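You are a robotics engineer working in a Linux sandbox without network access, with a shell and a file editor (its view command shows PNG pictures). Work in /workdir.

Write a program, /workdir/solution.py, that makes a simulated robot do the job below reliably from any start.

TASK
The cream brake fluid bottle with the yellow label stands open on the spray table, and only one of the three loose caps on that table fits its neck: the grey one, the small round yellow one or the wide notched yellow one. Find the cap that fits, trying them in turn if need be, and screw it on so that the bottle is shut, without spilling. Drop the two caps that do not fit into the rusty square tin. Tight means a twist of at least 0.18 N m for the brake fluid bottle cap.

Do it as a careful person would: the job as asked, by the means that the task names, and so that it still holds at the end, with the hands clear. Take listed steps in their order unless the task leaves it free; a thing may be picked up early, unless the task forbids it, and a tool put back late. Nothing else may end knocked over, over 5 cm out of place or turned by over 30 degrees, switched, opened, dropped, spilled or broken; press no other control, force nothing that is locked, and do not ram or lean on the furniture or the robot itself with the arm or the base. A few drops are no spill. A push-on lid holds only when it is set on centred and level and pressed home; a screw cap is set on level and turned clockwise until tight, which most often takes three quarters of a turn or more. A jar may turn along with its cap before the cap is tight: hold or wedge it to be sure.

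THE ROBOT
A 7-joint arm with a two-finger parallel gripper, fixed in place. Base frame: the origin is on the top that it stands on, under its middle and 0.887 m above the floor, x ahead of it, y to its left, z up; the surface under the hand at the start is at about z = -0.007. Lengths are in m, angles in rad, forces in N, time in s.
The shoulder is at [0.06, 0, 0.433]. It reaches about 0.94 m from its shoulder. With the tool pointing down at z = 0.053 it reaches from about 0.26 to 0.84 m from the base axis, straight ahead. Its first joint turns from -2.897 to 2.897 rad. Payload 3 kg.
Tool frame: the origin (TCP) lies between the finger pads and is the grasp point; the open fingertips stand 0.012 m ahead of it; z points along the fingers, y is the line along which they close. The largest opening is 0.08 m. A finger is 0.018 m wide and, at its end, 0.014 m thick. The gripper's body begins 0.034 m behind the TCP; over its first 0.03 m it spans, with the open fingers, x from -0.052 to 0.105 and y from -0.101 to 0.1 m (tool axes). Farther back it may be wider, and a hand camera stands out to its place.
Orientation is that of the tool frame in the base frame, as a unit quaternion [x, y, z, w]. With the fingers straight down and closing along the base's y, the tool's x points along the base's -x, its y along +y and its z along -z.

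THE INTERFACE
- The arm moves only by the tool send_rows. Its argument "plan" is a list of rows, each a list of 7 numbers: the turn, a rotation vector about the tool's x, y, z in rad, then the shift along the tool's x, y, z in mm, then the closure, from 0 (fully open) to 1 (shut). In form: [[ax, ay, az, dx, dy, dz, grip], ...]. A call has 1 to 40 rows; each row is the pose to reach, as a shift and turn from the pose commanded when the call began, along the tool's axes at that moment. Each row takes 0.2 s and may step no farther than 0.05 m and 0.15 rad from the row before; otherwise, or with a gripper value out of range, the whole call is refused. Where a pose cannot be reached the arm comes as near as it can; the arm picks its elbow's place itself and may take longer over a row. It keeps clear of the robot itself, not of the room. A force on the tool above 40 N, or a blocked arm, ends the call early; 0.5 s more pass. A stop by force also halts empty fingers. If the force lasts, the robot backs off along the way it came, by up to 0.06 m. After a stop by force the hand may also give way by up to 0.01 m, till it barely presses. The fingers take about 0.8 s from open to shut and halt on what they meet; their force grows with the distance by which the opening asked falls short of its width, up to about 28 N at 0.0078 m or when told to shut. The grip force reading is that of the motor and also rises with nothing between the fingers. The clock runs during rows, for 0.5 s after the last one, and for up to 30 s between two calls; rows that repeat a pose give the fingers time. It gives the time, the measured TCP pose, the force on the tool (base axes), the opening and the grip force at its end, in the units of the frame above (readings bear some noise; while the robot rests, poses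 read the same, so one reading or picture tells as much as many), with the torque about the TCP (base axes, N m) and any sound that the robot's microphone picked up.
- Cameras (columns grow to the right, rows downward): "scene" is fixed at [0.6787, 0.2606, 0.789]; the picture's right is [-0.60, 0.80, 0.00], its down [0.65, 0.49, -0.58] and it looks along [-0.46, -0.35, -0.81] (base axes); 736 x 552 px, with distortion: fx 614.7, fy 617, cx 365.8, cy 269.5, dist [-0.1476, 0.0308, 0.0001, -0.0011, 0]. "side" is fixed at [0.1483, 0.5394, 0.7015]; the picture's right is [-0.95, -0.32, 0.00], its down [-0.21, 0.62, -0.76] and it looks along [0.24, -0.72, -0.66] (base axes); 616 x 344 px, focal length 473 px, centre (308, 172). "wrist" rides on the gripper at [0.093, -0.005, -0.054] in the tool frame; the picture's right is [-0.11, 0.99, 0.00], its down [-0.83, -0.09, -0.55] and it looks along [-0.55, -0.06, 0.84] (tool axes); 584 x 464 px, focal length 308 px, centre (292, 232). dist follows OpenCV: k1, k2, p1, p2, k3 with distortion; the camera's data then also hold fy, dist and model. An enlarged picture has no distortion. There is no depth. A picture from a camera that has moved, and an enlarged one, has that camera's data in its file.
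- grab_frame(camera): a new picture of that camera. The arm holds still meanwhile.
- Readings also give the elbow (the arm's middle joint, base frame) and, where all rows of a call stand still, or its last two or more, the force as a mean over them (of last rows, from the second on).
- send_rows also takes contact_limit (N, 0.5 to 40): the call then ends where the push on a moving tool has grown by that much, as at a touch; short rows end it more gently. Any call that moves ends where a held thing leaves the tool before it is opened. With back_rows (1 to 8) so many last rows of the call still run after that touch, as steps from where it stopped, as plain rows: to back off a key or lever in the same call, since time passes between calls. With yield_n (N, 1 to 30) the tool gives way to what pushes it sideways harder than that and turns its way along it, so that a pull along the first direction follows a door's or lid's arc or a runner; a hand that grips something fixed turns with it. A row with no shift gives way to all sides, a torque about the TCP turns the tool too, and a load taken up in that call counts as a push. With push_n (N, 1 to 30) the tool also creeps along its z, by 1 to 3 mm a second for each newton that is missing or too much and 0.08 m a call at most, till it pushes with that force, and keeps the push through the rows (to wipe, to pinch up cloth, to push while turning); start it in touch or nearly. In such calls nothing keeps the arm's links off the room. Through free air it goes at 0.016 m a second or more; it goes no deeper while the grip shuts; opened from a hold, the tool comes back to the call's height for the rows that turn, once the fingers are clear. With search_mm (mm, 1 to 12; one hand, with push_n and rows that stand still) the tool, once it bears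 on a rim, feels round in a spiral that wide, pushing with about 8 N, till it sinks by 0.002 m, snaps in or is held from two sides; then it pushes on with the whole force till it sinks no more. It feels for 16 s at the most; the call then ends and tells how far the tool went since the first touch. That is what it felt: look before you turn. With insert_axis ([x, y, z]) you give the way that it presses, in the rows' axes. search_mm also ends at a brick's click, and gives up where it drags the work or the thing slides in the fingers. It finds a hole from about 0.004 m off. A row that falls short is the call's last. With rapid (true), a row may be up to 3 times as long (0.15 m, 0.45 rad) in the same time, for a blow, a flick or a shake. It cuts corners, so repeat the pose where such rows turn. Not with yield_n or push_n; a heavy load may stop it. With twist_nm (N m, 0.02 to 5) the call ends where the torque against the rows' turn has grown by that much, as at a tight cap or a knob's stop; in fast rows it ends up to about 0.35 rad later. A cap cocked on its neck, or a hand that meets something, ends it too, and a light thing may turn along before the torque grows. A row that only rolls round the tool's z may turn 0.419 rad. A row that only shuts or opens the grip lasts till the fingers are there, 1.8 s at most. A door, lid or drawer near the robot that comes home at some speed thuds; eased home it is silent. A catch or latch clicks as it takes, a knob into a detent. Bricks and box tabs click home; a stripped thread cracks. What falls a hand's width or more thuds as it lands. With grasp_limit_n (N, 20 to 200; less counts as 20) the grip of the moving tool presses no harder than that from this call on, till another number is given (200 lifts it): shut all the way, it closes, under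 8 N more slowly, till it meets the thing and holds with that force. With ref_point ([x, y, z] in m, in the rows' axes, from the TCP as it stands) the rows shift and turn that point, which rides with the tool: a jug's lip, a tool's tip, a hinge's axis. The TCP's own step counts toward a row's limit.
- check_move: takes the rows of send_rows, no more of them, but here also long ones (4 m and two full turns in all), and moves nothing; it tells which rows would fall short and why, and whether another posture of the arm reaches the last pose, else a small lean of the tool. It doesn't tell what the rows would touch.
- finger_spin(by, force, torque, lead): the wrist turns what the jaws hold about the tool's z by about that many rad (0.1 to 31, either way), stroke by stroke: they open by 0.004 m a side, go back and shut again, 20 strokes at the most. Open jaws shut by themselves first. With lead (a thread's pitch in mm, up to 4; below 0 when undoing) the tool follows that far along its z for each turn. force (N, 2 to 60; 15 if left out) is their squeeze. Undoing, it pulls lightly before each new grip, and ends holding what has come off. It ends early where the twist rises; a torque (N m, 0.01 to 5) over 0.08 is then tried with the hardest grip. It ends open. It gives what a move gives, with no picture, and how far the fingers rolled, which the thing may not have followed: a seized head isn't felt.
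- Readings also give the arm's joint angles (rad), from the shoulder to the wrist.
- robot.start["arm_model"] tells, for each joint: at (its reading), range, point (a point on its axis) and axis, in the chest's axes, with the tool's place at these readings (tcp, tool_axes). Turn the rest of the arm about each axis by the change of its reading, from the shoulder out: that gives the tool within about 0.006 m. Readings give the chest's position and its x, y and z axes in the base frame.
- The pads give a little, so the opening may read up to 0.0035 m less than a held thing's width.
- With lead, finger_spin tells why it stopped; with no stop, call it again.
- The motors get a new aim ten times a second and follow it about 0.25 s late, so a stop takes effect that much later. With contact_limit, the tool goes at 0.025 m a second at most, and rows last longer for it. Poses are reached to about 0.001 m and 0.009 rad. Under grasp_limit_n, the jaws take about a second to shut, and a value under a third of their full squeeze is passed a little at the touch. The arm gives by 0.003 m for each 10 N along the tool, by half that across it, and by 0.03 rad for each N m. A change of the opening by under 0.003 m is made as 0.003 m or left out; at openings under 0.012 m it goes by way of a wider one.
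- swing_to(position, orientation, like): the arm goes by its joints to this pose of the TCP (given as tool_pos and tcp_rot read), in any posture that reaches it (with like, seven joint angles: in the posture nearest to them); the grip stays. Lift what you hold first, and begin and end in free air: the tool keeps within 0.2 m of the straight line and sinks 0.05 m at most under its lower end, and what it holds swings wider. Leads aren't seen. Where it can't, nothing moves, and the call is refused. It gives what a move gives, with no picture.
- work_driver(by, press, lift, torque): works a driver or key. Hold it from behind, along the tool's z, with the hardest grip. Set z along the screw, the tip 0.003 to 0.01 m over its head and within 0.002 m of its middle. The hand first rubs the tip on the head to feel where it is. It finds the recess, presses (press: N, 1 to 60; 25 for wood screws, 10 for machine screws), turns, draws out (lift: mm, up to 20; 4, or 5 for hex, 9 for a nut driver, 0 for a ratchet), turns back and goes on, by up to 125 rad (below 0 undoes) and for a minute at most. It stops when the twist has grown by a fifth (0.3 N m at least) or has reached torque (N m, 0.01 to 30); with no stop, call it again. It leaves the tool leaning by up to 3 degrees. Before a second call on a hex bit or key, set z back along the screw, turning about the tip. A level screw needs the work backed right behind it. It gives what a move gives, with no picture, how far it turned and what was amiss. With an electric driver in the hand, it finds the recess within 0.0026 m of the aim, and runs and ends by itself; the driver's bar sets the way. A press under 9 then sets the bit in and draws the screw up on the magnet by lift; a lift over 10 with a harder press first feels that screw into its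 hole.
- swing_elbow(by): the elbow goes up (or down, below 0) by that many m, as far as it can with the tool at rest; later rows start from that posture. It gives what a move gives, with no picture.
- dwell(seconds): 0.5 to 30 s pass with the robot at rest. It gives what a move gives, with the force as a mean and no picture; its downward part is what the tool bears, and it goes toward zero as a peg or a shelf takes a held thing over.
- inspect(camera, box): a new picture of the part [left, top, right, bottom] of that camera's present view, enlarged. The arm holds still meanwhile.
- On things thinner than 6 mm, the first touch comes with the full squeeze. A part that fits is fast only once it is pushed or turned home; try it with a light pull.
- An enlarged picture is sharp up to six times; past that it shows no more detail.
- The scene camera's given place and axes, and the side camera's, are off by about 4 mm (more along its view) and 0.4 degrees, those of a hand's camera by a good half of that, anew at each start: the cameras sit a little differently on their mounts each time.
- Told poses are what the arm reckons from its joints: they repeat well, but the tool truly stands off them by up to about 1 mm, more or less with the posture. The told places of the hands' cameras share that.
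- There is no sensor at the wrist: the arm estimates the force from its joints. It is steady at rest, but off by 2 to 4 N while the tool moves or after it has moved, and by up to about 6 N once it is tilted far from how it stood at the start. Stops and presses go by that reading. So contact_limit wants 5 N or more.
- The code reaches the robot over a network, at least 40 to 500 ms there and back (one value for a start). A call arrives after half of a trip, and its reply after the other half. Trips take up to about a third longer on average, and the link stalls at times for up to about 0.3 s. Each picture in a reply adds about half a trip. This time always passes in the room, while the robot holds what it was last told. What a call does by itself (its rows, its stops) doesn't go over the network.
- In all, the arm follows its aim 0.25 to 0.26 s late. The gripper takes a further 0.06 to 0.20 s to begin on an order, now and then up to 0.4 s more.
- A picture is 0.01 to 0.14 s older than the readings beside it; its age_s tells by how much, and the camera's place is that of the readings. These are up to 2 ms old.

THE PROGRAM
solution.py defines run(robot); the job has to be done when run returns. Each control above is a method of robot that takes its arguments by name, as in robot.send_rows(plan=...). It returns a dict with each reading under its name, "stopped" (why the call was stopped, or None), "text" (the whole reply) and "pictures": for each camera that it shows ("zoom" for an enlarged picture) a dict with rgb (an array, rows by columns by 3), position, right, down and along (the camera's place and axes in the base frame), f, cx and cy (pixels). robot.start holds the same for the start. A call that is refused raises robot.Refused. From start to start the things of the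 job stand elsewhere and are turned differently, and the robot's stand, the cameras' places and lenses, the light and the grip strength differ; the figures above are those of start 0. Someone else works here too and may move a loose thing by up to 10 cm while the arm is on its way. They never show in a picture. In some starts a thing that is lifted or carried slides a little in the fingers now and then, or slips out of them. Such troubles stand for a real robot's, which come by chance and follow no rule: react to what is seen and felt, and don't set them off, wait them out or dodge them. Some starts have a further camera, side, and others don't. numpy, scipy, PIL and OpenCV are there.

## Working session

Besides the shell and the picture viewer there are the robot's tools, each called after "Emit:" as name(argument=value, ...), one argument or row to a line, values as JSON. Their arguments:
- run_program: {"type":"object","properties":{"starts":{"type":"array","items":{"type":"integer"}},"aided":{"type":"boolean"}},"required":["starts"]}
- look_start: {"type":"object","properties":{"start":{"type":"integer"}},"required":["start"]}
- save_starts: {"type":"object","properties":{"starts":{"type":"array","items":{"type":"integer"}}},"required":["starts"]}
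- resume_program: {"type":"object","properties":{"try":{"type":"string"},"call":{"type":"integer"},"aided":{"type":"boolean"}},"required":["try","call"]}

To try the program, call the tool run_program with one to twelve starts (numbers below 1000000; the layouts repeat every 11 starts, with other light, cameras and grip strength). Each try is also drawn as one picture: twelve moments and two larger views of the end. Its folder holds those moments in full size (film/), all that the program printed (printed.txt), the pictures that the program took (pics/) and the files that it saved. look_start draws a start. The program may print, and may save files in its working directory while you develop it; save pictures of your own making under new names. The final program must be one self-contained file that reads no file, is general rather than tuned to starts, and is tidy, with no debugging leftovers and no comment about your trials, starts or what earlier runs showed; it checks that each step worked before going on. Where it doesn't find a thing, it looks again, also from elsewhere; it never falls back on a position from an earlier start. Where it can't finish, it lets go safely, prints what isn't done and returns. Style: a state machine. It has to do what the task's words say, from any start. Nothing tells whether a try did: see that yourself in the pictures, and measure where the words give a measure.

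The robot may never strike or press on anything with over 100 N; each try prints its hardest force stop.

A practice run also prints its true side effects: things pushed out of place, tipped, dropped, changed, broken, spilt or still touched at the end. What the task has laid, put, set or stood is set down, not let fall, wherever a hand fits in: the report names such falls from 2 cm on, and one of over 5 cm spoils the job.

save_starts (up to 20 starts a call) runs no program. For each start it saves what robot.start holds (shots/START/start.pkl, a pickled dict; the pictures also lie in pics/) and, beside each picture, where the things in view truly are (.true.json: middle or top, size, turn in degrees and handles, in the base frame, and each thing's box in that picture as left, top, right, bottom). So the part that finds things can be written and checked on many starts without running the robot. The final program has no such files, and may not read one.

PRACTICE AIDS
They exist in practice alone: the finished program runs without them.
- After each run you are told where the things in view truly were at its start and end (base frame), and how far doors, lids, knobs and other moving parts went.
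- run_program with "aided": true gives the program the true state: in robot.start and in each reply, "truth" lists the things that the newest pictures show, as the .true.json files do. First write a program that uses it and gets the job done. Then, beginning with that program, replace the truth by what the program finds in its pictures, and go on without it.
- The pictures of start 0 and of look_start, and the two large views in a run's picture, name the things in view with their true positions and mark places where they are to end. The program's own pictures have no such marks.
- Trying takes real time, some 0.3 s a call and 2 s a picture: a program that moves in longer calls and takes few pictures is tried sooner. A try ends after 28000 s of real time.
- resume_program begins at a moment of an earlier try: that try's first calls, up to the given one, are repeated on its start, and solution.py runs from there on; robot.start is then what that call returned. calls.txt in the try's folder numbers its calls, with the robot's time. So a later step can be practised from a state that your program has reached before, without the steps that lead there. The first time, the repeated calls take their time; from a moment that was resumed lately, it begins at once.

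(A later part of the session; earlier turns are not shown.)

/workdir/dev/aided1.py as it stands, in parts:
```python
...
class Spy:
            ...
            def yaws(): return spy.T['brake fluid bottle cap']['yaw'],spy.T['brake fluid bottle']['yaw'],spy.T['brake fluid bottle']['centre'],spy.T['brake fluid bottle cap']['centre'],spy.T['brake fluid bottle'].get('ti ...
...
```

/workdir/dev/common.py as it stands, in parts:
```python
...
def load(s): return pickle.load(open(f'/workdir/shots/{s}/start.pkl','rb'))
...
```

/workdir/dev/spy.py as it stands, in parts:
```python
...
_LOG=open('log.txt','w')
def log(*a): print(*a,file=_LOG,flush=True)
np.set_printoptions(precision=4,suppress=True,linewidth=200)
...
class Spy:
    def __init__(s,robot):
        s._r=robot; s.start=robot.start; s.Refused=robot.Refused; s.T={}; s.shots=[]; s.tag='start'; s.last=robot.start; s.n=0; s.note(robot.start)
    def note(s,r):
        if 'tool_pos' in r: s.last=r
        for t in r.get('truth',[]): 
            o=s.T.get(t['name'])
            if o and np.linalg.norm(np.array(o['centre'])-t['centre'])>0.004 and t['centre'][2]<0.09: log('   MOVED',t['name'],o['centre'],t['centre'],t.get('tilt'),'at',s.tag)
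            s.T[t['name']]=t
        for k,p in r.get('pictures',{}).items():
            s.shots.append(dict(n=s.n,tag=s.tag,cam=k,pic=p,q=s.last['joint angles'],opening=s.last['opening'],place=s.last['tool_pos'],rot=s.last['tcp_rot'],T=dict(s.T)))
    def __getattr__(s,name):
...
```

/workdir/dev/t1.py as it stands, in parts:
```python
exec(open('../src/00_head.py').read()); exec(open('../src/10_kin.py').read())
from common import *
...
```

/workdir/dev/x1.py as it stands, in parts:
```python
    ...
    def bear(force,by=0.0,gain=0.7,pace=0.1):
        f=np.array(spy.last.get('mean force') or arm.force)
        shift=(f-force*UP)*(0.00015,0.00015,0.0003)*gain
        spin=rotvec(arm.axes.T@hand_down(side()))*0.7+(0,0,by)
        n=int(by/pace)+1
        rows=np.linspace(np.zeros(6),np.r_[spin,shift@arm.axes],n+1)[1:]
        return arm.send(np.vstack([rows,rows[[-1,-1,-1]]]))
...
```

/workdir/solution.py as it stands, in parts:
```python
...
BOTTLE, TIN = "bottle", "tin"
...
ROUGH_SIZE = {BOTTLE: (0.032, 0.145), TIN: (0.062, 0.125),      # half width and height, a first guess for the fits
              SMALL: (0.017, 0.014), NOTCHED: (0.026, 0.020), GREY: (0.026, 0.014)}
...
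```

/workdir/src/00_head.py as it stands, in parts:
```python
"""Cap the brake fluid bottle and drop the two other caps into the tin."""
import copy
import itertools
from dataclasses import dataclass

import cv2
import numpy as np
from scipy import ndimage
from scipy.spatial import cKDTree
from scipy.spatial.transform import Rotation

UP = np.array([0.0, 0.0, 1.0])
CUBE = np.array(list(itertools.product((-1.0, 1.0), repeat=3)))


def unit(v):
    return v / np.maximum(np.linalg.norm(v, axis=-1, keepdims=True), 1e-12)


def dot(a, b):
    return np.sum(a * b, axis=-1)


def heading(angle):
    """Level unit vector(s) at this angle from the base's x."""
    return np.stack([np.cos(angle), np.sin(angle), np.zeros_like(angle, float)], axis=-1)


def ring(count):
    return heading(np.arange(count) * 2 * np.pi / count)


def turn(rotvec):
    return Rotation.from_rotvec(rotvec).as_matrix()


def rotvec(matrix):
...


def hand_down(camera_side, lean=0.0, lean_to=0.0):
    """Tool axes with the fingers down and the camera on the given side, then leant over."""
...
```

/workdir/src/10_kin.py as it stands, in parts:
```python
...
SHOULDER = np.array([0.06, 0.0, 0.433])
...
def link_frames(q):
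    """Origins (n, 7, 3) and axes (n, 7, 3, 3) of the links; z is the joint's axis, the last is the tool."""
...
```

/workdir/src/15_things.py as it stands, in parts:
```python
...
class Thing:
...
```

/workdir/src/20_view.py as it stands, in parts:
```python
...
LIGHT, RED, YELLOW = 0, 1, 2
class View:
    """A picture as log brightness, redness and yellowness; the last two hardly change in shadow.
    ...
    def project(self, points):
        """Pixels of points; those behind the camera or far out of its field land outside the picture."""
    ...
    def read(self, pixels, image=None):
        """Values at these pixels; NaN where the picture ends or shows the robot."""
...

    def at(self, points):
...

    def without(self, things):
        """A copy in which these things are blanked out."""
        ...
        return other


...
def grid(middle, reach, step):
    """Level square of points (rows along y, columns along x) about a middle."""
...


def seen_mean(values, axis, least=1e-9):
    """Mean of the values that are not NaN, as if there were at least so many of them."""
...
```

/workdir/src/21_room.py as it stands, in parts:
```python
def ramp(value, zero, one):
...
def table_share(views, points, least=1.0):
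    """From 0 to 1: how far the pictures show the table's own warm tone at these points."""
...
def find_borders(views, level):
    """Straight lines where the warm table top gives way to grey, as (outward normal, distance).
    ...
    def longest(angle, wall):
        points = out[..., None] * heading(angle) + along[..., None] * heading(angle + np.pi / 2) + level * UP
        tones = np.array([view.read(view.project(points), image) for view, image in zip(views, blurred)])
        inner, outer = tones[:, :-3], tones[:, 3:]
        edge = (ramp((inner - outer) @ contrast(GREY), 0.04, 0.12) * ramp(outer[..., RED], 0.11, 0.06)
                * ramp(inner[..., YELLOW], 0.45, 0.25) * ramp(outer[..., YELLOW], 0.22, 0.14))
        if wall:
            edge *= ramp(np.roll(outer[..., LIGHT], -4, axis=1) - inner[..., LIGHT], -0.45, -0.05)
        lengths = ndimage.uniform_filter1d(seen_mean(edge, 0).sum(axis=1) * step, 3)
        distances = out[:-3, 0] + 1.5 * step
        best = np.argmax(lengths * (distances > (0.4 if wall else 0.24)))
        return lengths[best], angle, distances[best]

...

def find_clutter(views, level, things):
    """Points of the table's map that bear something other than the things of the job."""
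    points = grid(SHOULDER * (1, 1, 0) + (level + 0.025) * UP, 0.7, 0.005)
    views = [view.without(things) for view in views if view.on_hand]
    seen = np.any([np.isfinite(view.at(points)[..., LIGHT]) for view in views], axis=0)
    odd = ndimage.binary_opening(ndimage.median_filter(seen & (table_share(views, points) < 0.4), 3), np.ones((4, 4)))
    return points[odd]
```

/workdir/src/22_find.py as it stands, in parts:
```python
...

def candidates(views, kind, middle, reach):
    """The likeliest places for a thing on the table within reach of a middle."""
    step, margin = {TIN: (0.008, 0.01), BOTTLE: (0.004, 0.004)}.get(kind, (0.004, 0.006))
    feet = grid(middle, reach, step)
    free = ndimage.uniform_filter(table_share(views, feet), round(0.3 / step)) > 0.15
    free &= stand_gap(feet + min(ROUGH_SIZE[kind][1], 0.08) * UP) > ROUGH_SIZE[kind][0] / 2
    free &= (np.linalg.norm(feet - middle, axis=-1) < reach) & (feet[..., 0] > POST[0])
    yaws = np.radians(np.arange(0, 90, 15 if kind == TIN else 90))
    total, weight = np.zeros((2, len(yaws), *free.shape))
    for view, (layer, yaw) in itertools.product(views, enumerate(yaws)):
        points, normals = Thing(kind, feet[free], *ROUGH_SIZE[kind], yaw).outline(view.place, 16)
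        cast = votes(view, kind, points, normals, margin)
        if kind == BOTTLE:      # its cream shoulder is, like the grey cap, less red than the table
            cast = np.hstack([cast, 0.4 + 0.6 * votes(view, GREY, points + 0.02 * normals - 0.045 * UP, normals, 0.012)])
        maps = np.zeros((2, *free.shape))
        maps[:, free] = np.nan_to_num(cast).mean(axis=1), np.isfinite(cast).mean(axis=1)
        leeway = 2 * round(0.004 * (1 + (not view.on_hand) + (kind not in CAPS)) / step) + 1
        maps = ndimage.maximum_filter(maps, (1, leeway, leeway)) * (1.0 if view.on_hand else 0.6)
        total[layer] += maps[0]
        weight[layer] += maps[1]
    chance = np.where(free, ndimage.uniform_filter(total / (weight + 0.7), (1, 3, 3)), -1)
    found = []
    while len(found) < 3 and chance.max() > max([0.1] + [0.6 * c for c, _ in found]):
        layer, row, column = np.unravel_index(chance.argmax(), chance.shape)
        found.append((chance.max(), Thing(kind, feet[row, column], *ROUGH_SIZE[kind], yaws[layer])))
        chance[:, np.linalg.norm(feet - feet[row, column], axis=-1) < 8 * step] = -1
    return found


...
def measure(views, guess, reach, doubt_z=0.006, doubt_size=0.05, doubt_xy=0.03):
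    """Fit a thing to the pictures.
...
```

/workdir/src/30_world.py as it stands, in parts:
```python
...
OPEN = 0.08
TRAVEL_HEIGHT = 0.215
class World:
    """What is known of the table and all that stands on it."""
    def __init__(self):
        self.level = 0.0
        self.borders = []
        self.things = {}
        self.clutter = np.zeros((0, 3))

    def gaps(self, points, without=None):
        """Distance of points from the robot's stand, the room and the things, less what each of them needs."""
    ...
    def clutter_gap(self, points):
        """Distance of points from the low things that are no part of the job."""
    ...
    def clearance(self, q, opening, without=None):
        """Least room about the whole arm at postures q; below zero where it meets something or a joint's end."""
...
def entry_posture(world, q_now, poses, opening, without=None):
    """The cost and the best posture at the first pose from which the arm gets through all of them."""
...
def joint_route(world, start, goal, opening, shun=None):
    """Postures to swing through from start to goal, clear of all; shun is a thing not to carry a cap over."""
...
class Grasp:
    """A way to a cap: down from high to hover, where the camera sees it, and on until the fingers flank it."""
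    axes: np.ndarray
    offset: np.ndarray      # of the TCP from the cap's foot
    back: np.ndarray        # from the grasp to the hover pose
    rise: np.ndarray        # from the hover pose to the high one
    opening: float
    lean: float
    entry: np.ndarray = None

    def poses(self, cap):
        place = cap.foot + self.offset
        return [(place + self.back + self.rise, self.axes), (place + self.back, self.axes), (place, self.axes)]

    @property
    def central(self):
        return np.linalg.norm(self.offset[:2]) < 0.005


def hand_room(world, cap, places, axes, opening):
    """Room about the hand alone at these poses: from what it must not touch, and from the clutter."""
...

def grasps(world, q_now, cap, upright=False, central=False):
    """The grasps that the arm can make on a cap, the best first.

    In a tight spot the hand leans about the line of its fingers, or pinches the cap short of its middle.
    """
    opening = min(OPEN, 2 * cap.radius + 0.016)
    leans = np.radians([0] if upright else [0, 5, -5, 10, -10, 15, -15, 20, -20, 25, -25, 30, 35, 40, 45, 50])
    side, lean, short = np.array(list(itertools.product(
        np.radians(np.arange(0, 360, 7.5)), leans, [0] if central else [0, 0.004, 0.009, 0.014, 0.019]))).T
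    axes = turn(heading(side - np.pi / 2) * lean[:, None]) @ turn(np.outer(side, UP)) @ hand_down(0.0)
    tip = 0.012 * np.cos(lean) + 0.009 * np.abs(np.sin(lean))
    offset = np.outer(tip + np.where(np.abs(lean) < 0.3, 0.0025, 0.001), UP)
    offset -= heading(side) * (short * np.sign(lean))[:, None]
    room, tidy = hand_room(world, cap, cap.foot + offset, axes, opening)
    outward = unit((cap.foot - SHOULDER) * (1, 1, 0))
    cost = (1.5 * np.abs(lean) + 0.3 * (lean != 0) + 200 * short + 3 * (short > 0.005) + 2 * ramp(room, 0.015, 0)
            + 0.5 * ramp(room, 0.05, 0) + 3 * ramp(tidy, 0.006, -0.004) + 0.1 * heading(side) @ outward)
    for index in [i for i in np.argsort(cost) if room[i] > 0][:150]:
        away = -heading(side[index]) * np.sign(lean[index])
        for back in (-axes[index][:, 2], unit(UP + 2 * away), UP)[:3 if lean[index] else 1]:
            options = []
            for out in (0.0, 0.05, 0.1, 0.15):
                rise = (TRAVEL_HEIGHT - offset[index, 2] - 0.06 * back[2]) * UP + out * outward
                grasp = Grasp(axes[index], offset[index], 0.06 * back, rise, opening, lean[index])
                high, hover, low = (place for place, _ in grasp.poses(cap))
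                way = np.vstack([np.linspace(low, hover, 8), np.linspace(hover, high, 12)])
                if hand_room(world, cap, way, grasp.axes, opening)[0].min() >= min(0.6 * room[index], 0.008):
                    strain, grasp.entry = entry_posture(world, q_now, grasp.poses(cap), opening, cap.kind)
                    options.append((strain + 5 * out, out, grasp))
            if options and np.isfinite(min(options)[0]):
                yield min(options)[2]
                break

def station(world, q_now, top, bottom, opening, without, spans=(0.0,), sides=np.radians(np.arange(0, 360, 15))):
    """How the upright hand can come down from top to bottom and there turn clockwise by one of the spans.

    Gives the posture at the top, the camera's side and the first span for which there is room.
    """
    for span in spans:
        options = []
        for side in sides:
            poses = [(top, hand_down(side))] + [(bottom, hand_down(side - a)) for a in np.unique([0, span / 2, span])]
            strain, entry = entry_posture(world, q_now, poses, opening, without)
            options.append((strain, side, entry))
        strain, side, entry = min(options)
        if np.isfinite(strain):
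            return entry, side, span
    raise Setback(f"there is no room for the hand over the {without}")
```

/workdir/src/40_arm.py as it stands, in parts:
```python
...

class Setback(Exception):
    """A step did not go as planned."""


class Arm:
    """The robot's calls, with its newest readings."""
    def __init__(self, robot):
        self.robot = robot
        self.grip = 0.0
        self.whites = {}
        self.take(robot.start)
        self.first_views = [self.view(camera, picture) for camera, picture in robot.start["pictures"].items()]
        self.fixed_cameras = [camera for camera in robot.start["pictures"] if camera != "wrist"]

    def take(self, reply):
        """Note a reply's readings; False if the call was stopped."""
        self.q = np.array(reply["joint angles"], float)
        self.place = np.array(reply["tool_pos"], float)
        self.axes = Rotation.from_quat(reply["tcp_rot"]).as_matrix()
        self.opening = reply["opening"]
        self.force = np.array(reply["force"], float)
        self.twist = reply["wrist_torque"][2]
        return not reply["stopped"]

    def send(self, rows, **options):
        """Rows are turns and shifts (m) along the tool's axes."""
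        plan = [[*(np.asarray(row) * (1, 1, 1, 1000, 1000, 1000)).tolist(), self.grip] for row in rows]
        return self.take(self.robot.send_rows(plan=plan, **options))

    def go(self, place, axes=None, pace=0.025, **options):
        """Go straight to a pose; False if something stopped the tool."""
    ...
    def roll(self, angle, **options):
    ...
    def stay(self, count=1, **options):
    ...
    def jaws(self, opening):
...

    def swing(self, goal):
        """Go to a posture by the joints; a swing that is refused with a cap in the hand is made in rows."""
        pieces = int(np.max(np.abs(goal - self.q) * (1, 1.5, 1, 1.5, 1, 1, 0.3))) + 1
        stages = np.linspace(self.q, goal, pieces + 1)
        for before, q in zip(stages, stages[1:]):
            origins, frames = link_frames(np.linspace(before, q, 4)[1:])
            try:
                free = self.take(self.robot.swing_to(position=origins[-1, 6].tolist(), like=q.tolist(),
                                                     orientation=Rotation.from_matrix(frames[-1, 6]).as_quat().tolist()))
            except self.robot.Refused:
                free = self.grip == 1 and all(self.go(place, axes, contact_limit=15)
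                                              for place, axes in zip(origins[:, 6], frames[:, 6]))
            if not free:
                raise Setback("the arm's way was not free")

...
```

```bash
cd /workdir && python3 - <<'E'
s=open('src/21_room.py').read()
s=s.replace("""        lengths = ndimage.uniform_filter1d(seen_mean(edge, 0).sum(axis=1) * step, 3)
        distances = out[:-3, 0] + 1.5 * step
""","""        distances = out[:-3, 0] + 1.5 * step
        lengths = ndimage.uniform_filter1d(seen_mean(edge, 0).sum(axis=1) * step, 3) * ramp(distances, 1.0, 0.6)
""")
a=s.index("def find_clutter")
s=s[:a]+'''def map_table(views, level, things):
    """The points of the table that are bare, and those that bear something other than the things of the job."""
    points = grid(SHOULDER * (1, 1, 0) + level * UP, 0.7, 0.005)
    views = [view.without(things) for view in views if view.on_hand]
    seen = np.any([np.isfinite(view.at(points + 0.025 * UP)[..., LIGHT]) for view in views], axis=0)
    odd = ndimage.median_filter(seen & (table_share(views, points + 0.025 * UP) < 0.4), 3)
    odd = ndimage.binary_opening(odd, np.ones((4, 4)))
    return points[seen & ~odd], points[odd]
'''
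open('src/21_room.py','w').write(s)

s=open('src/22_find.py').read()
s=s.replace('''def candidates(views, kind, middle, reach):
    """The likeliest places for a thing on the table within reach of a middle."""
''','''def candidates(views, like, reach):
    """The likeliest places over the table, within reach of its foot, for a thing like this one."""
    kind, middle = like.kind, like.foot
''')
s=s.replace("min(ROUGH_SIZE[kind][1], 0.08) * UP) > ROUGH_SIZE[kind][0] / 2","min(like.height, 0.08) * UP) > like.radius / 2")
s=s.replace("Thing(kind, feet[free], *ROUGH_SIZE[kind], yaw)","replace(like, foot=feet[free], yaw=yaw)")
s=s.replace('''    found = []
    while len(found) < 3 and chance.max() > max([0.1] + [0.6 * c for c, _ in found]):
''','''    found, least = [], max(0.12, 0.6 * chance.max())
    while len(found) < 3 and chance.max() > least:
''').replace("found.append((chance.max(), Thing(kind, feet[row, column], *ROUGH_SIZE[kind], yaws[layer])))","found.append((chance.max(), replace(like, foot=feet[row, column], yaw=yaws[layer])))")
s+='''

def find(views, like, reach, **doubts):
    """Search the pictures for a thing like this one. Gives how sure the best find is, and the thing."""
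    best = 0.0, like
    for chance, guess in candidates(views, like, reach):
        sure, thing, _ = measure(views, guess, 0.012, **doubts)
        best = max(best, (chance * sure, thing), key=lambda pair: pair[0])
    return best
'''
open('src/22_find.py','w').write(s)
s=open('src/00_head.py').read().replace("import dataclass","import dataclass, replace")
open('src/00_head.py','w').write(s)

s=open('src/30_world.py').read()
s=s.replace("        self.clutter = np.zeros((0, 3))","        self.bare = self.clutter = np.zeros((0, 3))")
a=s.index("def station")
s=s[:a]+'''def station(world, q_now, top, bottom, opening, without, spans=(0.0,), axes=hand_down(0.0)):
    """How the hand can come straight down from top to bottom and there turn clockwise by one of the spans.

    Gives the posture at the top, the tool's axes (these, turned about the vertical) and the first span with room.
    """
    for span in spans:
        options = []
        for side in np.radians(np.arange(0, 360, 15)):
            turned = [turn(UP * (side - angle)) @ axes for angle in np.unique([0, span / 2, span])]
            poses = [(top, turned[0])] + [(bottom, each) for each in turned]
            strain, entry = entry_posture(world, q_now, poses, opening, without)
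            options.append((strain, side, entry, turned[0]))
        if np.isfinite(min(options)[0]):
            return *min(options)[2:], span
    raise Setback(f"there is no room for the hand over the {without}")


def lookout(world, q_now, bearing, low):
    """A posture from which the hand's camera overlooks the table at this bearing, or None."""
    for reach, height, lean in ((0.38, 0.42, 0.35), (0.35, 0.42, 0.26), (0.38, 0.3, 0.1), (0.31, 0.34, 0.0))[2 * low:]:
        place = SHOULDER * (1, 1, 0) + reach * heading(bearing) + height * UP
        strain, q = entry_posture(world, q_now, [(place, hand_down(bearing, lean, bearing + np.pi))], OPEN)
        if np.isfinite(strain) and World().clearance(q, OPEN)[0] > 0.02:
            return q
    return None
'''
open('src/30_world.py','w').write(s)

s=open('src/40_arm.py').read()
s=s.replace('''        self.whites = {}
        self.take(robot.start)
        self.first_views = [self.view(camera, picture) for camera, picture in robot.start["pictures"].items()]
        self.fixed_cameras = [camera for camera in robot.start["pictures"] if camera != "wrist"]
''','''        self.whites = {}
        self.mount = None
        self.take(robot.start)
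        self.first_views = {camera: self.view(camera, picture) for camera, picture in robot.start["pictures"].items()}
        self.first_place, self.first_axes = self.place, self.axes
''')
s=s.replace('np.array(reply["force"], float)','np.array(reply.get("mean force", reply["force"]), float)')
a=s.index("    def swing")
s=s[:a]+'''    def bear(self, force, roll=0.0):
        """Roll the upright hand while easing it toward this downward force and away from sideways load."""
        shift = 0.5 * GIVE * (self.force - force * UP)
        spin = 0.7 * rotvec(self.axes.T @ self.upright) + (0, 0, roll)
        rows = np.linspace(np.zeros(6), np.r_[spin, shift @ self.axes], int(np.linalg.norm(spin) / 0.12) + 2)[1:]
        return self.send(np.vstack([rows, rows[[-1] * 3]]))

    def swing(self, goal):
        """Go to a posture by the joints, or, where that is refused, in rows along the same way."""
        pieces = int(np.max(np.abs(goal - self.q) * (1, 1.5, 1, 1.5, 1, 1, 0.3))) + 1
        stages = np.linspace(self.q, goal, pieces + 1)
        for before, q in zip(stages, stages[1:]):
            origins, frames = link_frames(np.linspace(before, q, 4)[1:])
            quaternion = Rotation.from_matrix(frames[-1, 6]).as_quat()
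            try:
                free = self.take(self.robot.swing_to(position=origins[-1, 6].tolist(), orientation=quaternion.tolist(),
                                                     like=q.tolist()))
            except self.robot.Refused:
                free = all(self.go(place, axes, contact_limit=15) for place, axes in zip(origins[:, 6], frames[:, 6]))
            if not free:
                raise Setback("the arm was stopped on its way")

    def view(self, camera, picture):
        mount = self.mount if camera == "wrist" else None
        view = View(camera, picture, self.q, self.opening, self.whites.get(camera), mount)
        self.whites[camera] = view.white
        return view

    def look(self, camera="wrist"):
        return self.view(camera, self.robot.grab_frame(camera=camera)["pictures"][camera])

    def look_from_afar(self):
        return [self.look(camera) for camera in self.first_views if camera != "wrist"]

    def look_closer(self, point):
        """The hand camera's enlarged picture of what lies about this point."""
        view = self.first_views["wrist"]
        around = (point - self.place) @ self.axes + CUBE * (0.028, 0.028, 0.008)
        pixels = view.project(self.first_place + around @ self.first_axes.T).clip(0, view.rgb.shape[1::-1])
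        box = np.r_[pixels.min(axis=0), pixels.max(axis=0)].round().astype(int).tolist()
        return self.view("wrist", self.robot.inspect(camera="wrist", box=box)["pictures"]["zoom"])
'''
s=s.replace('''    def send(self''','''    @property
    def upright(self):
        return hand_down(np.arctan2(self.axes[1, 0], self.axes[0, 0]))

    def send(self''')
s=s.replace("class Setback","GIVE = np.array([0.00015, 0.00015, 0.0003])     # of the upright hand, in m for each N\n\n\nclass Setback")
open('src/40_arm.py','w').write(s)
E
cat > src/60_job.py <<'E'


# ---------------------------------------------------------------- the job

TIGHT = 0.18                    # N m
RUN_PUSH, HOLD_PUSH = 16, 33    # N: pressed onto the table, the bottle does not turn along with its cap
STROKES = np.radians([180, 150, 120, 90, 60, 40])
GRIP_HEIGHT = 0.0145            # of the TCP over the foot of a cap in an upright grasp
SEATED = 0.0035                 # a cap that reaches this far down the neck is not resting on its rim
NUDGES = 0.0012 * np.array([(0, 0), (0, 0), (1, 0), (-1, 0), (0, 1), (0, -1), (2, 0), (-2, 0)])
TRIES = 8


class Job:
    """The state machine: each state is a method that returns the next one, or raises a Setback."""

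    def __init__(self, robot):
        self.arm, self.world = Arm(robot), World()
        self.todo = list(CAPS)      # the first is the one being dealt with
        self.undone = {}            # cap: why it was given up
        self.setbacks = dict.fromkeys(CAPS, 0)
        self.surveys = 0
        self.known = {kind: Thing(kind, np.zeros(3), *size) for kind, size in ROUGH_SIZE.items()}
        self.level_felt = False
        self.fitting = None
        self.capped = False         # the fitting cap is on the bottle, tight or not
        self.hang = None            # the held cap's foot in the tool frame
        self.grasp = None
        self.way_out = []           # poses that lead back up to free air
        self.stroke = self.turned = 0.0

    def run(self):
        state = self.survey
        while state:
            try:
                state = state()
            except (Setback, self.arm.robot.Refused) as setback:
                state = self.note(setback)
        for kind, why in self.undone.items():
            goal = "screwed tight onto the bottle" if kind == self.fitting else "in the tin"
            print(f"Not done: the {kind} is not {goal} ({why}).")

    def note(self, setback):
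        """Count a setback against the cap in hand or next in turn, and give that cap up after too many."""
        if not self.todo:
            return None
        kind = self.todo[0]
        self.setbacks[kind] += 1
        if self.setbacks[kind] >= TRIES:
            self.undone.setdefault(kind, str(setback))
        if self.setbacks[kind] < TRIES + 3:
            return self.recover
        self.undone = {**dict.fromkeys(self.todo, str(setback)), **self.undone}
        self.todo = []
        return self.let_go

    # ------------------------------------------------------------ states

    def survey(self):
        """Overlook the table from several places and map it."""
        world = self.world
        views = self.sweep()
        world.things, unexplained = {}, views
        for kind in ROUGH_SIZE:
            if kind == self.fitting and self.capped:
                continue
            like = replace(self.known[kind], foot=SHOULDER * (1, 1, 0) + world.level * UP)
            sure, thing = find(unexplained, like, 0.7, **self.doubts)
            if kind == BOTTLE and self.fitting:
                sure_capped, capped = self.find_capped(unexplained, like, 0.7)
                self.capped = sure_capped > sure
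                sure, thing = (sure_capped, capped) if self.capped else (sure, thing)
            log("found", kind, "%.2f" % sure, thing)
            if sure > 0.4:
                world.things[kind] = thing
                unexplained = [view.without([thing]) for view in unexplained]
        if not self.level_felt:
            world.level = np.median([thing.foot[2] for thing in world.things.values()] or [0.0])
        world.bare, world.clutter = map_table(views, world.level, world.things.values())
        self.todo += [kind for kind in CAPS if kind in world.things and kind not in [*self.todo, *self.undone]]
        return self.choose if self.todo else None

    def choose(self):
        """Take up the next thing to do; with nothing left, a last survey shows whether a cap still lies about."""
        if self.hang is None:
            self.todo = [kind for kind in self.todo if kind not in self.undone]
        if not self.todo:
            return self.survey
        kind = self.todo[0]
        if kind in self.undone:
            return self.put_down
        on_bottle = kind == self.fitting and self.capped
        for needed in (BOTTLE, TIN, kind)[:2 if on_bottle or self.hang is not None else 3]:
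            if needed not in self.world.things:
                raise Setback(f"the {needed} is not to be seen")
        if not self.fitting:
            return self.gauge
        if self.hang is None:
            return self.take_hold if on_bottle else self.pick
        if kind != self.fitting:
            return self.drop
        return self.seat if self.grasp.square else self.put_down

    def gauge(self):
        """Measure the bottle's mouth from all round. That tells the cap that fits, and how the hand's camera sits."""
        arm, things = self.arm, self.world.things
        axes = self.go_over(BOTTLE, 0.02, STROKES)
        bottle = self.confirm(things[BOTTLE])
        views = []
        for height, part in ((0.09, 0), (0.05, 0), (0.02, 0), (0.02, 0.5), (0.02, 1), (0.05, 1), (0.09, 1)):
            arm.reach(bottle.top + height * UP, turn(-UP * part * self.stroke) @ axes)
            views.append(arm.look_closer(bottle.top))
        sure, bottle, mount = measure(views, bottle, 0.008)
        log("gauge", "%.2f" % sure, bottle, 1000 * mount, measure.info)
        if sure < 0.55 * len(views):
            raise Setback("the bottle's mouth could not be measured")
        arm.mount = mount
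        things[BOTTLE] = self.known[BOTTLE] = bottle
        walls = {kind: things[kind].radius - bottle.radius for kind in self.todo if kind in things}
        fits = [kind for kind in sorted(walls, key=walls.get) if 0.002 < walls[kind] < 0.009]
        if not fits:
            arm.mount = None
            raise Setback("no cap in sight is as wide as the bottle's neck")
        self.fitting = fits[0]
        self.todo.sort(key=lambda kind: kind != self.fitting)
        return self.choose

    def pick(self):
        """Take the next cap off the table."""
        arm, world, kind = self.arm, self.world, self.todo[0]
        cap = world.things[kind]
        square = grasps(world, arm.q, cap, square=True) if kind == self.fitting else []
        grasp = self.grasp = next(itertools.chain(square, grasps(world, arm.q, cap)), None)
        if grasp is None:
            raise Setback(f"the hand cannot get at the {kind}")
        log("grasp", grasp.lean, grasp.offset, grasp.entry)
        self.travel(grasp.entry)
        self.watch()
        arm.jaws(grasp.opening)
        high, hover, _ = grasp.poses(cap)
        self.way_out = [high]
        arm.reach(*hover)
        self.watch()
        cap = self.confirm(cap)
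        _, hover, (low, axes) = grasp.poses(cap)
        if hand_room(world, cap, low, axes, grasp.opening)[0] < -0.001:
            raise Setback(f"the {kind} lies in a tighter spot than it seemed")
        self.way_out = [hover, high]
        if kind == self.fitting and grasp.square:
            cap = self.close_in(cap)
        if not self.level_felt:
            cap = self.feel_table(cap)
        arm.reach(cap.foot + grasp.offset, axes, pace=0.005, contact_limit=10)
        self.close_on(cap)
        self.back_out()
        self.check_hold()
        return self.choose

    def put_down(self):
        """Set the held cap down on a roomy part of the table."""
        arm, world, kind = self.arm, self.world, self.todo[0]
        spots = world.bare[::3]
        room = np.minimum(world.gaps(spots + 0.085 * UP) - 0.06, world.clutter_gap(spots))
        off_reach = np.abs(np.linalg.norm((spots - SHOULDER)[:, :2], axis=1) - 0.38)
        cost = 0.1 * np.linalg.norm(spots - arm.place, axis=1) + 8 * off_reach ** 2 - np.minimum(room, 0.06)
        low = spots[cost.argmin()] + self.grasp.offset[2] * UP
        high = low + TRAVEL_HEIGHT * UP
        entry, axes, _ = station(world, arm.q, high, low, self.grasp.opening, "table", axes=self.grasp.axes)
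        self.travel(entry)
        self.watch()
        self.way_out = [(high, axes)]
        arm.reach(low + 0.02 * UP, axes)
        arm.go(low - 0.004 * UP, axes, pace=0.002, contact_limit=6)
        self.release(self.grasp.opening)
        self.back_out()
        return self.survey

    def seat(self):
        """Set the fitting cap onto the neck, level and centred; where it lands on the rim, try just beside."""
        arm, things = self.arm, self.world.things
        axes = self.go_over(BOTTLE, 0.005, STROKES)
        bottle = self.confirm(things[BOTTLE])
        for nudge in NUDGES @ axes.T[:2]:
            arm.reach(bottle.top + 0.05 * UP, axes)
            sure, bottle, _ = measure([arm.look_closer(bottle.top)], bottle, 0.005, **self.doubts)
            if sure < 0.2:
                raise Setback("the bottle's mouth is not where it was")
            things[BOTTLE] = bottle
            if not self.sits_well():
                break
            aim = bottle.top - axes @ self.hang + nudge
            arm.reach(aim + 0.011 * UP, axes, pace=0.005)
            arm.reach(aim + 0.006 * UP, axes, pace=0.002)
            arm.go(aim - 0.014 * UP, axes, pace=0.001, contact_limit=6)
            self.sits_well()
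            log("peck", "%.2f" % sure, bottle, 1000 * nudge, "at", 1000 * (arm.place + axes @ self.hang - bottle.top) @ axes)
            if (arm.place + axes @ self.hang)[2] < bottle.top[2] - SEATED:
                self.capped, self.turned = True, 0.0
                return self.screw
        self.grasp.square = False
        raise Setback("the cap does not go onto the neck")

    def take_hold(self):
        """Grip the cap where it sits or lies on the bottle."""
        axes = self.go_over(BOTTLE, 0.005, STROKES)
        cap = self.close_in(self.cap_on(self.world.things[BOTTLE]))
        self.arm.reach(cap.foot + GRIP_HEIGHT * UP, axes, pace=0.005, contact_limit=6)
        self.close_on(cap)
        self.capped, self.turned = cap.foot[2] < self.world.things[BOTTLE].top[2] - SEATED, 0.0
        if self.capped:
            return self.tighten
        self.back_out()
        return self.choose

    def screw(self):
        """Run the cap down its thread for as far as any cap runs free."""
        self.press(RUN_PUSH)
        for _ in range(16):
            self.twist_cap(RUN_PUSH, np.radians(15))
        return self.tighten

    def tighten(self):
        """Turn on in small steps, pinning the bottle, till the twist is well over the tight one.

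        A single reading is noisy and offset, so means are compared with those of the same steps made with open jaws.
        """
        arm = self.arm
        idle = self.regrip(idle_steps=24)
        self.press(HOLD_PUSH)
        twists = []
        while not any(len(twists) >= n and np.mean(twists[-n:]) > TIGHT + 0.14 / np.sqrt(n) for n in (20, 40, 80)):
            if len(twists) > 300:
                raise Setback("the cap does not get tight")
            self.twist_cap(HOLD_PUSH + 3 * (len(twists) > 60), 0.03)
            twists.append(arm.twist - np.mean(idle))
        log("twists", np.round([np.mean(twists[i:i + 5]) for i in range(0, len(twists), 5)], 2), "idle %.3f %.3f" % (np.mean(idle), np.std(idle)))
        self.press(0)
        self.release(OPEN)
        arm.reach(arm.place + 0.04 * UP, arm.upright, pace=0.005)
        bottle = self.world.things[BOTTLE]
        sure, cap, _ = measure([arm.look()], self.cap_on(bottle), 0.012, doubt_z=0.002, doubt_size=0.001)
        log("shut", "%.2f" % sure, cap)
        if sure < 0.2:
            raise Setback("the cap is not on the bottle")
        bottle.foot = np.r_[cap.foot[:2], bottle.foot[2]]
        self.todo.pop(0)
        self.back_out()
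        return self.choose

    def drop(self):
        """Let the held cap go inside the tin's mouth."""
        arm = self.arm
        axes = self.go_over(TIN, -0.012)
        tin = self.confirm(self.world.things[TIN])
        self.way_out = [(tin.top + 0.09 * UP, axes)]
        arm.reach(tin.top + 0.05 * UP, axes)
        arm.reach(tin.top - 0.012 * UP, axes, contact_limit=8)
        self.check_hold()
        self.release(arm.opening + 0.012)
        self.todo.pop(0)
        self.back_out()
        return self.choose

    def recover(self):
        """After a setback: free the hand, keeping a cap that it still carries, and look at the table again."""
        arm = self.arm
        arm.stay(4)
        if self.hang is not None and self.capped and self.todo[0] == self.fitting:
            self.press(0)
            self.release(OPEN)
        elif arm.grip == 1 and (self.hang is None or arm.opening < 0.015):
            self.release(self.grasp.opening)
        self.back_out()
        return self.survey

    def let_go(self):
        """As a last resort: lower what the hand holds till it bears on something, open, and rise."""
        arm, place = self.arm, self.arm.place
        if self.hang is not None:
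            arm.go(place * (1, 1, 0) + self.world.level * UP, contact_limit=6)
        self.release(arm.opening + 0.016)
        arm.go(np.maximum(place, (-1, -1, self.world.level + TRAVEL_HEIGHT)), contact_limit=10)
        return None

    # ------------------------------------------------------------ looking

    @property
    def doubts(self):
        """Once the hand's camera is set right, heights and sizes that were measured with it stay as they are."""
        return {"doubt_z": 0.0001, "doubt_size": 0.0005} if self.level_felt else {}

    def sweep(self):
        """Pictures from lookouts to both sides for as far as the table goes; each sweep uses other lookouts."""
        arm, world, step = self.arm, self.world, np.radians(36)
        home = np.arctan2(*(arm.first_place - SHOULDER)[1::-1]) + step * (0, 0.4, -0.4)[self.surveys % 3]
        views = arm.look_from_afar() if self.surveys else list(arm.first_views.values())
        for bearings in (home + step * np.arange(5), home - step * np.arange(1, 5)):
            for bearing in bearings[np.abs(bearings) < 1.95]:
                if not self.surveys or not world.borders:
                    world.borders = find_borders(views, world.level)
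                below = SHOULDER * (1, 1, 0) + 0.36 * heading(bearing) + world.level * UP
                if any(below @ normal > distance for normal, distance in world.borders):
                    continue
                tones = np.array([view.at(grid(below, 0.1, 0.02))[..., RED] for view in views])
                if np.sum(tones < 0.05) > 2 * np.sum(tones > 0.05) + 40:
                    continue
                q = lookout(world, arm.q, bearing, low=self.hang is not None or self.surveys % 4 == 2)
                log("lookout", np.degrees(bearing).round(), q)
                if q is not None:
                    self.travel(q)
                    views.append(arm.look())
        self.surveys += 1
        return views + arm.look_from_afar()

    def cap_on(self, bottle):
        return replace(self.known[self.fitting], foot=bottle.top - 0.008 * UP)

    def find_capped(self, views, bottle, reach):
        """Find the bottle by the cap that covers its mouth."""
        sure, cap = find(views, self.cap_on(bottle), reach, doubt_z=0.003, doubt_size=0.01)
        return sure, replace(bottle, foot=np.r_[cap.foot[:2], bottle.foot[2]])

    def watch(self):
        """Make sure that no camera shows the bottle or the tin somewhere new."""
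        things = self.world.things
        views = [self.arm.look()] + self.arm.look_from_afar()
        for kind in (TIN, BOTTLE):
            if kind == BOTTLE and self.capped:
                sure, thing = self.find_capped(views, things[kind], 0.13)
            else:
                sure, thing = find(views, things[kind], 0.13, **self.doubts)
            log("watch", kind, "%.2f" % sure, "%.1f" % (1000 * np.linalg.norm((thing.foot - things[kind].foot)[:2])))
            if sure > 0.1 and np.linalg.norm((thing.foot - things[kind].foot)[:2]) > 0.02:
                raise Setback(f"the {kind} has been moved")

    def confirm(self, thing):
        """Measure a thing anew from just above it."""
        sure, thing, _ = measure([self.arm.look()], thing, 0.012, **self.doubts)
        log("confirm", "%.2f" % sure, thing)
        if sure < 0.15:
            raise Setback(f"the {thing.kind} is not where it was")
        self.world.things[thing.kind] = thing
        return thing

    def close_in(self, cap):
        """Come down over the fitting cap in stages; the pictures on the way place it to a fraction of a millimetre."""
        arm, views = self.arm, []
        for height in (0.09, 0.055, 0.03):
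            arm.reach(cap.foot + height * UP, arm.upright)
            views.append(arm.look_closer(cap.foot + cap.height / 2 * UP))
            sure, cap, _ = measure(views, cap, 0.006)
            log("close_in", "%.2f" % sure, cap, measure.info)
            if sure < 0.25 * len(views):
                raise Setback(f"the {cap.kind} is not where it was")
        self.known[cap.kind] = cap
        return cap

    def sits_well(self):
        """Note how far the fitting cap has slid in the upright hand; False if it is no longer held well."""
        arm = self.arm
        cap = replace(self.known[self.fitting], foot=arm.place + arm.axes @ self.hang)
        view = arm.look_closer(cap.foot + cap.height / 2 * UP)
        sure, cap, _ = measure([view], cap, 0.008, doubt_size=0.005, doubt_xy=0.0001)
        self.check_hold()
        log("inhand", "%.2f" % sure, 1000 * self.hang, 1000 * (cap.foot - arm.place) @ arm.axes)
        self.hang[2] = (cap.foot - arm.place) @ arm.axes[:, 2]
        return sure > 0.04 and self.hang[2] < GRIP_HEIGHT + 0.0055

    # ------------------------------------------------------------ moving

    def travel(self, goal):
        arm, world = self.arm, self.world
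        if self.hang is None and arm.grip:
            arm.jaws(OPEN)
        shun = world.things.get(TIN) if self.hang is not None and self.todo[0] == self.fitting else None
        route = joint_route(world, arm.q, goal, arm.opening, shun)
        if route is None:
            raise Setback("the arm has no free way")
        for q in route:
            arm.swing(q)

    def go_over(self, kind, down_to, strokes=(0.0,)):
        """Bring the upright hand over a vessel, such that it can come down to this height over its top and turn."""
        top = self.world.things[kind].top
        entry, axes, self.stroke = station(self.world, self.arm.q, top + 0.09 * UP, top + down_to * UP, OPEN, kind, strokes)
        self.travel(entry)
        self.watch()
        self.way_out = [(top + 0.09 * UP, None)]
        return axes

    def back_out(self):
        while self.way_out:
            self.arm.reach(*self.way_out[0])
            self.way_out.pop(0)

    def feel_table(self, cap):
        """Touch the table with the fingers beside a cap, and set the heights that the camera gave right by that."""
        arm, world, grasp = self.arm, self.world, self.grasp
        arm.reach(cap.foot + grasp.offset + 0.008 * UP, grasp.axes, pace=0.005, contact_limit=8)
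        free = arm.go(cap.foot + grasp.offset - 0.014 * UP, grasp.axes, pace=0.001, contact_limit=6)
        error = arm.place[2] - fingertip_drop(grasp.lean) - cap.foot[2]
        log("touch", free, "error %.1f" % (1000 * error), "level %.1f" % (1000 * (cap.foot[2] + error)), arm.force)
        if free or abs(error) > 0.009:
            raise Setback("the table is not where it was seen")
        arm.go(arm.place + 0.005 * UP, pace=0.005)
        arm.mount[2] -= error
        world.level, self.level_felt = cap.foot[2] + error, True
        for kind, thing in world.things.items():
            height = thing.top[2] - cap.foot[2] if kind == BOTTLE else thing.height
            world.things[kind] = self.known[kind] = replace(thing, foot=np.r_[thing.foot[:2], world.level], height=height)
        self.known[cap.kind] = replace(cap, foot=cap.foot + error * UP)
        return self.known[cap.kind]

    def close_on(self, cap):
        arm = self.arm
        arm.jaws(0)
        hang = (cap.foot - arm.place) @ arm.axes
        log("closed", arm.opening, 1000 * hang)
        if not 1.3 * cap.radius < arm.opening < 2.4 * cap.radius:
            raise Setback(f"the fingers missed the {cap.kind}")
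        self.hang = hang * (1, 0, 1)
        self.world.things.pop(cap.kind, None)

    def check_hold(self):
        if not self.arm.stay() or self.arm.opening < 0.015:
            raise Setback("the cap slipped out of the fingers")

    def release(self, opening):
        self.hang = None
        self.arm.jaws(opening)
        self.arm.stay(2)

    def press(self, force):
        for _ in range(4):
            self.arm.bear(force)

    def twist_cap(self, push, angle):
        """One clockwise step under a downward push, with a new grip first where the hand's stroke is used up."""
        if self.turned + angle > self.stroke:
            self.regrip()
            self.press(push)
        self.arm.bear(push, angle)
        self.turned += angle
        if self.arm.opening < 0.015 or np.linalg.norm((self.arm.place - self.world.things[BOTTLE].top)[:2]) > 0.012:
            raise Setback("the hand lost its hold on the bottle's cap")

    def regrip(self, idle_steps=0):
        """Let go of the cap, turn the hand back and grip again. Gives the twists read in so many idle steps."""
        arm = self.arm
        self.press(0)
        arm.jaws(arm.opening + 0.02)
        arm.roll(-self.turned)
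        idle, self.turned = [], 0.0
        if idle_steps:
            for _ in range(idle_steps + 1):
                arm.roll(0.03)
                idle.append(arm.twist)
            arm.roll(-0.03 * len(idle))
        arm.reach(self.world.things[BOTTLE].top + 0.006 * UP, arm.upright, pace=0.002)
        arm.jaws(0)
        return idle[1:]


def run(robot):
    Job(robot).run()
E
python3 - <<'E'
s=open('/workdir/src/30_world.py').read()
s=s.replace('''    lean: float
    entry''','''    lean: float
    square: bool            # upright and on the cap's middle, as is needed to screw it on
    entry''').replace('''
    @property
    def central(self):
        return np.linalg.norm(self.offset[:2]) < 0.005
''','''

def fingertip_drop(lean):
    """How far the fingers reach down below the TCP."""
    return 0.012 * np.cos(lean) + 0.009 * np.abs(np.sin(lean))
''')
s=s.replace("cap, upright=False, central=False)","cap, square=False)").replace("[0] if upright","[0] if square").replace("[0] if central","[0] if square")
s=s.replace("    tip = 0.012 * np.cos(lean) + 0.009 * np.abs(np.sin(lean))\n","").replace("np.outer(tip +","np.outer(fingertip_drop(lean) +")
s=s.replace("rise, opening, lean[index])","rise, opening, lean[index],\n                              square=not lean[index])")
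open('/workdir/src/30_world.py','w').write(s)
E
grep -h "^peck" runs/021*/log.txt runs/017*/log.txt; grep -h TORQUE runs/021*/log.txt
```

```text
peck [0. 0. 0.] [0.0003 0.0005 0.0079] 0.0
peck [0. 0. 0.] [0.0001 0.0003 0.0081] 0.0010000000000000286
peck [0. 0. 0.] [-0.0004  0.0005  0.0088] 2.7755575615628914e-17
peck [0. 0. 0.] [-0.0007  0.0003  0.0079] 0.0010000000000000286
peck [0. 0. 0.] [-0.0008 -0.0009  0.0145] 0.006000000000000005
peck [0.0012 0.     0.    ] [0.0015 0.0005 0.0078] 2.7755575615628914e-17
peck [0. 0. 0.] [ 0.0003 -0.0003  0.0077] 0.0010000000000000009
peck [0. 0. 0.] [ 0.     -0.0003  0.0076] 0.0010000000000000286
peck [0. 0. 0.] [0.     0.     0.0078] 2.7755575615628914e-17
TORQUE slip 0.307 bias 0.058 sd 0.042 rel 268
TORQUE slip 0.142 bias -0.134 sd 0.085 rel 264
TORQUE slip 0.143 bias -0.055 sd 0.067 rel 264
TORQUE slip 0.176 bias -0.014 sd 0.029 rel 265
TORQUE slip 0.223 bias 0.107 sd 0.060 rel 258
TORQUE slip 0.222 bias 0.003 sd 0.073 rel 263
```

```bash
cd /workdir && python3 - <<'E'
s=open('src/60_job.py').read()
s=s.replace('''        arm.jaws(arm.opening + 0.02)
        arm.roll(-self.turned)''','''        place = np.r_[arm.place[:2], self.world.things[BOTTLE].top[2] + 0.006]
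        arm.jaws(arm.opening + 0.02)
        arm.roll(-self.turned)''').replace("arm.reach(self.world.things[BOTTLE].top + 0.006 * UP, arm.upright, pace=0.002)","arm.reach(place, arm.upright, pace=0.002)")
open('src/60_job.py','w').write(s)
s=open('dev/spy.py').read()
s=s.replace("def log(*a): print(*a,file=_LOG,flush=True)","def log(*a): print(_SPY[0].n if _SPY else '',*a,file=_LOG,flush=True)\n_SPY=[]\nThing.__repr__=lambda t:'<%s %s>'%(t.kind[:5],np.round(t.measures*(1000,1000,1000,1000,1000,57.3),1))")
s=s.replace("T=dict(s.T))","T=dict(s.T),mount=None if not s.job or s.job.arm.mount is None else s.job.arm.mount.copy())").replace("s._r=robot;","_SPY.append(s); s.job=None; s._r=robot;")
s=s.replace(" and t['centre'][2]<0.09:"," and t['centre'][2]<0.09 and s.last['opening']>0.056:")
open('dev/spy.py','w').write(s)
E
cat > dev/harness.py <<'E'

def run(robot):
    if NOSIDE: robot.start['pictures'].pop('side',None)
    spy=Spy(robot); job=spy.job=Job(spy)
    def wrap(name):
        f=getattr(job,name)
        def g(*a):
            spy.tag=name+' '+(job.todo[0] if job.todo else '')
            log('==',spy.tag,*a,'t=%.0f'%spy.last['clock'])
            if name=='note': print('setback:',*a)
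            return f(*a)
        setattr(job,name,g)
    for n in 'survey gauge pick put_down seat take_hold screw tighten drop recover let_go note'.split(): wrap(n)
    HOOK(job,spy)
    try: job.run()
    finally:
        log('END t=%.0f'%spy.last['clock'],job.undone); pickle.dump(spy.shots,open('shots.pkl','wb'))
NOSIDE=False
def HOOK(job,spy): pass
E
cat > build <<'E'
#!/bin/bash
cd /workdir
if [ "$1" = final ]; then cat src/*.py | grep -vE '^\s*(log\(|\w+\.info ?=)' > solution.py
else cat src/*.py dev/spy.py dev/harness.py $@ > solution.py; fi
python3 -c "import ast;ast.parse(open('/workdir/solution.py').read())" && wc -l solution.py
E
chmod +x build; ./build; df -h /workdir | tail -1; du -sh runs
```

```text
1339 solution.py
/dev/vda        252G  2.7G   79G   4% /
1.1G	runs
```

Emit:
run_program(
  starts=[12,13],
  aided=true,
)

```text
start 12: the program ran to its end; ended at 295 s after 246 calls; force stops 0; side effects: none; picture: runs/030_start12/film.png
truly, at the start (base frame, m): brake fluid bottle middle [0.42, 0.241, 0.07], turned -95.0 degrees; reservoir cap middle [0.332, 0.285, 0.005], turned 123.0 degrees; rusty brush tin middle [0.027, 0.31, 0.06], turned -42.0 degrees; oil filler cap middle [0.25, 0.209, 0.008], turned 154.0 degrees; brake fluid bottle cap middle [0.424, 0.382, 0.005], turned 94.0 degrees; primer foam pad middle [0.382, 0.471, 0.015]
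truly, at the end (base frame, m): brake fluid bottle middle [0.418, 0.242, 0.07], turned -115.0 degrees; reservoir cap middle [0.064, 0.309, 0.007], turned 9.0 degrees; rusty brush tin middle [0.027, 0.31, 0.06], turned -42.0 degrees
truly, parts that move: spray table right drawer slides from 0 (shut) to 336 (open) mm: 0 at the start, 0 to 0 on the way, 0 at the end

start 13: the program ran to its end; ended at 357 s after 270 calls; force stops 0; side effects: none; picture: runs/030_start13/film.png
truly, at the start (base frame, m): brake fluid bottle middle [0.19, -0.23, 0.072], turned 47.0 degrees; reservoir cap middle [0.022, -0.218, 0.007], turned -91.0 degrees; rusty brush tin middle [0.439, -0.324, 0.062], turned -35.0 degrees; oil filler cap middle [0.369, -0.043, 0.01], turned -11.0 degrees
truly, at the end (base frame, m): brake fluid bottle middle [0.191, -0.228, 0.072], turned 41.0 degrees; reservoir cap middle [0.437, -0.305, 0.009], turned -7.0 degrees; rusty brush tin middle [0.439, -0.324, 0.062], turned -35.0 degrees; oil filler cap middle [0.426, -0.361, 0.029], turned -14.0 degrees; brake fluid bottle cap middle [0.191, -0.228, 0.142], turned -78.0 degrees; waxing sponge middle [0.159, -0.489, 0.017]; primer foam pad middle [-0.041, -0.482, 0.017]; sanding block middle [0.397, -0.541, 0.015], turned 173.0 degrees
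truly, parts that move: spray table right drawer slides from 0 (shut) to 336 (open) mm: 0 at the start, 0 to 0 on the way, 0 at the end; infrared lamp timer turns from 0 (shut) to 270 (open) degrees: -0 at the start, -0 to -0 on the way, -0 at the end
setback: the tin is not where it was
```

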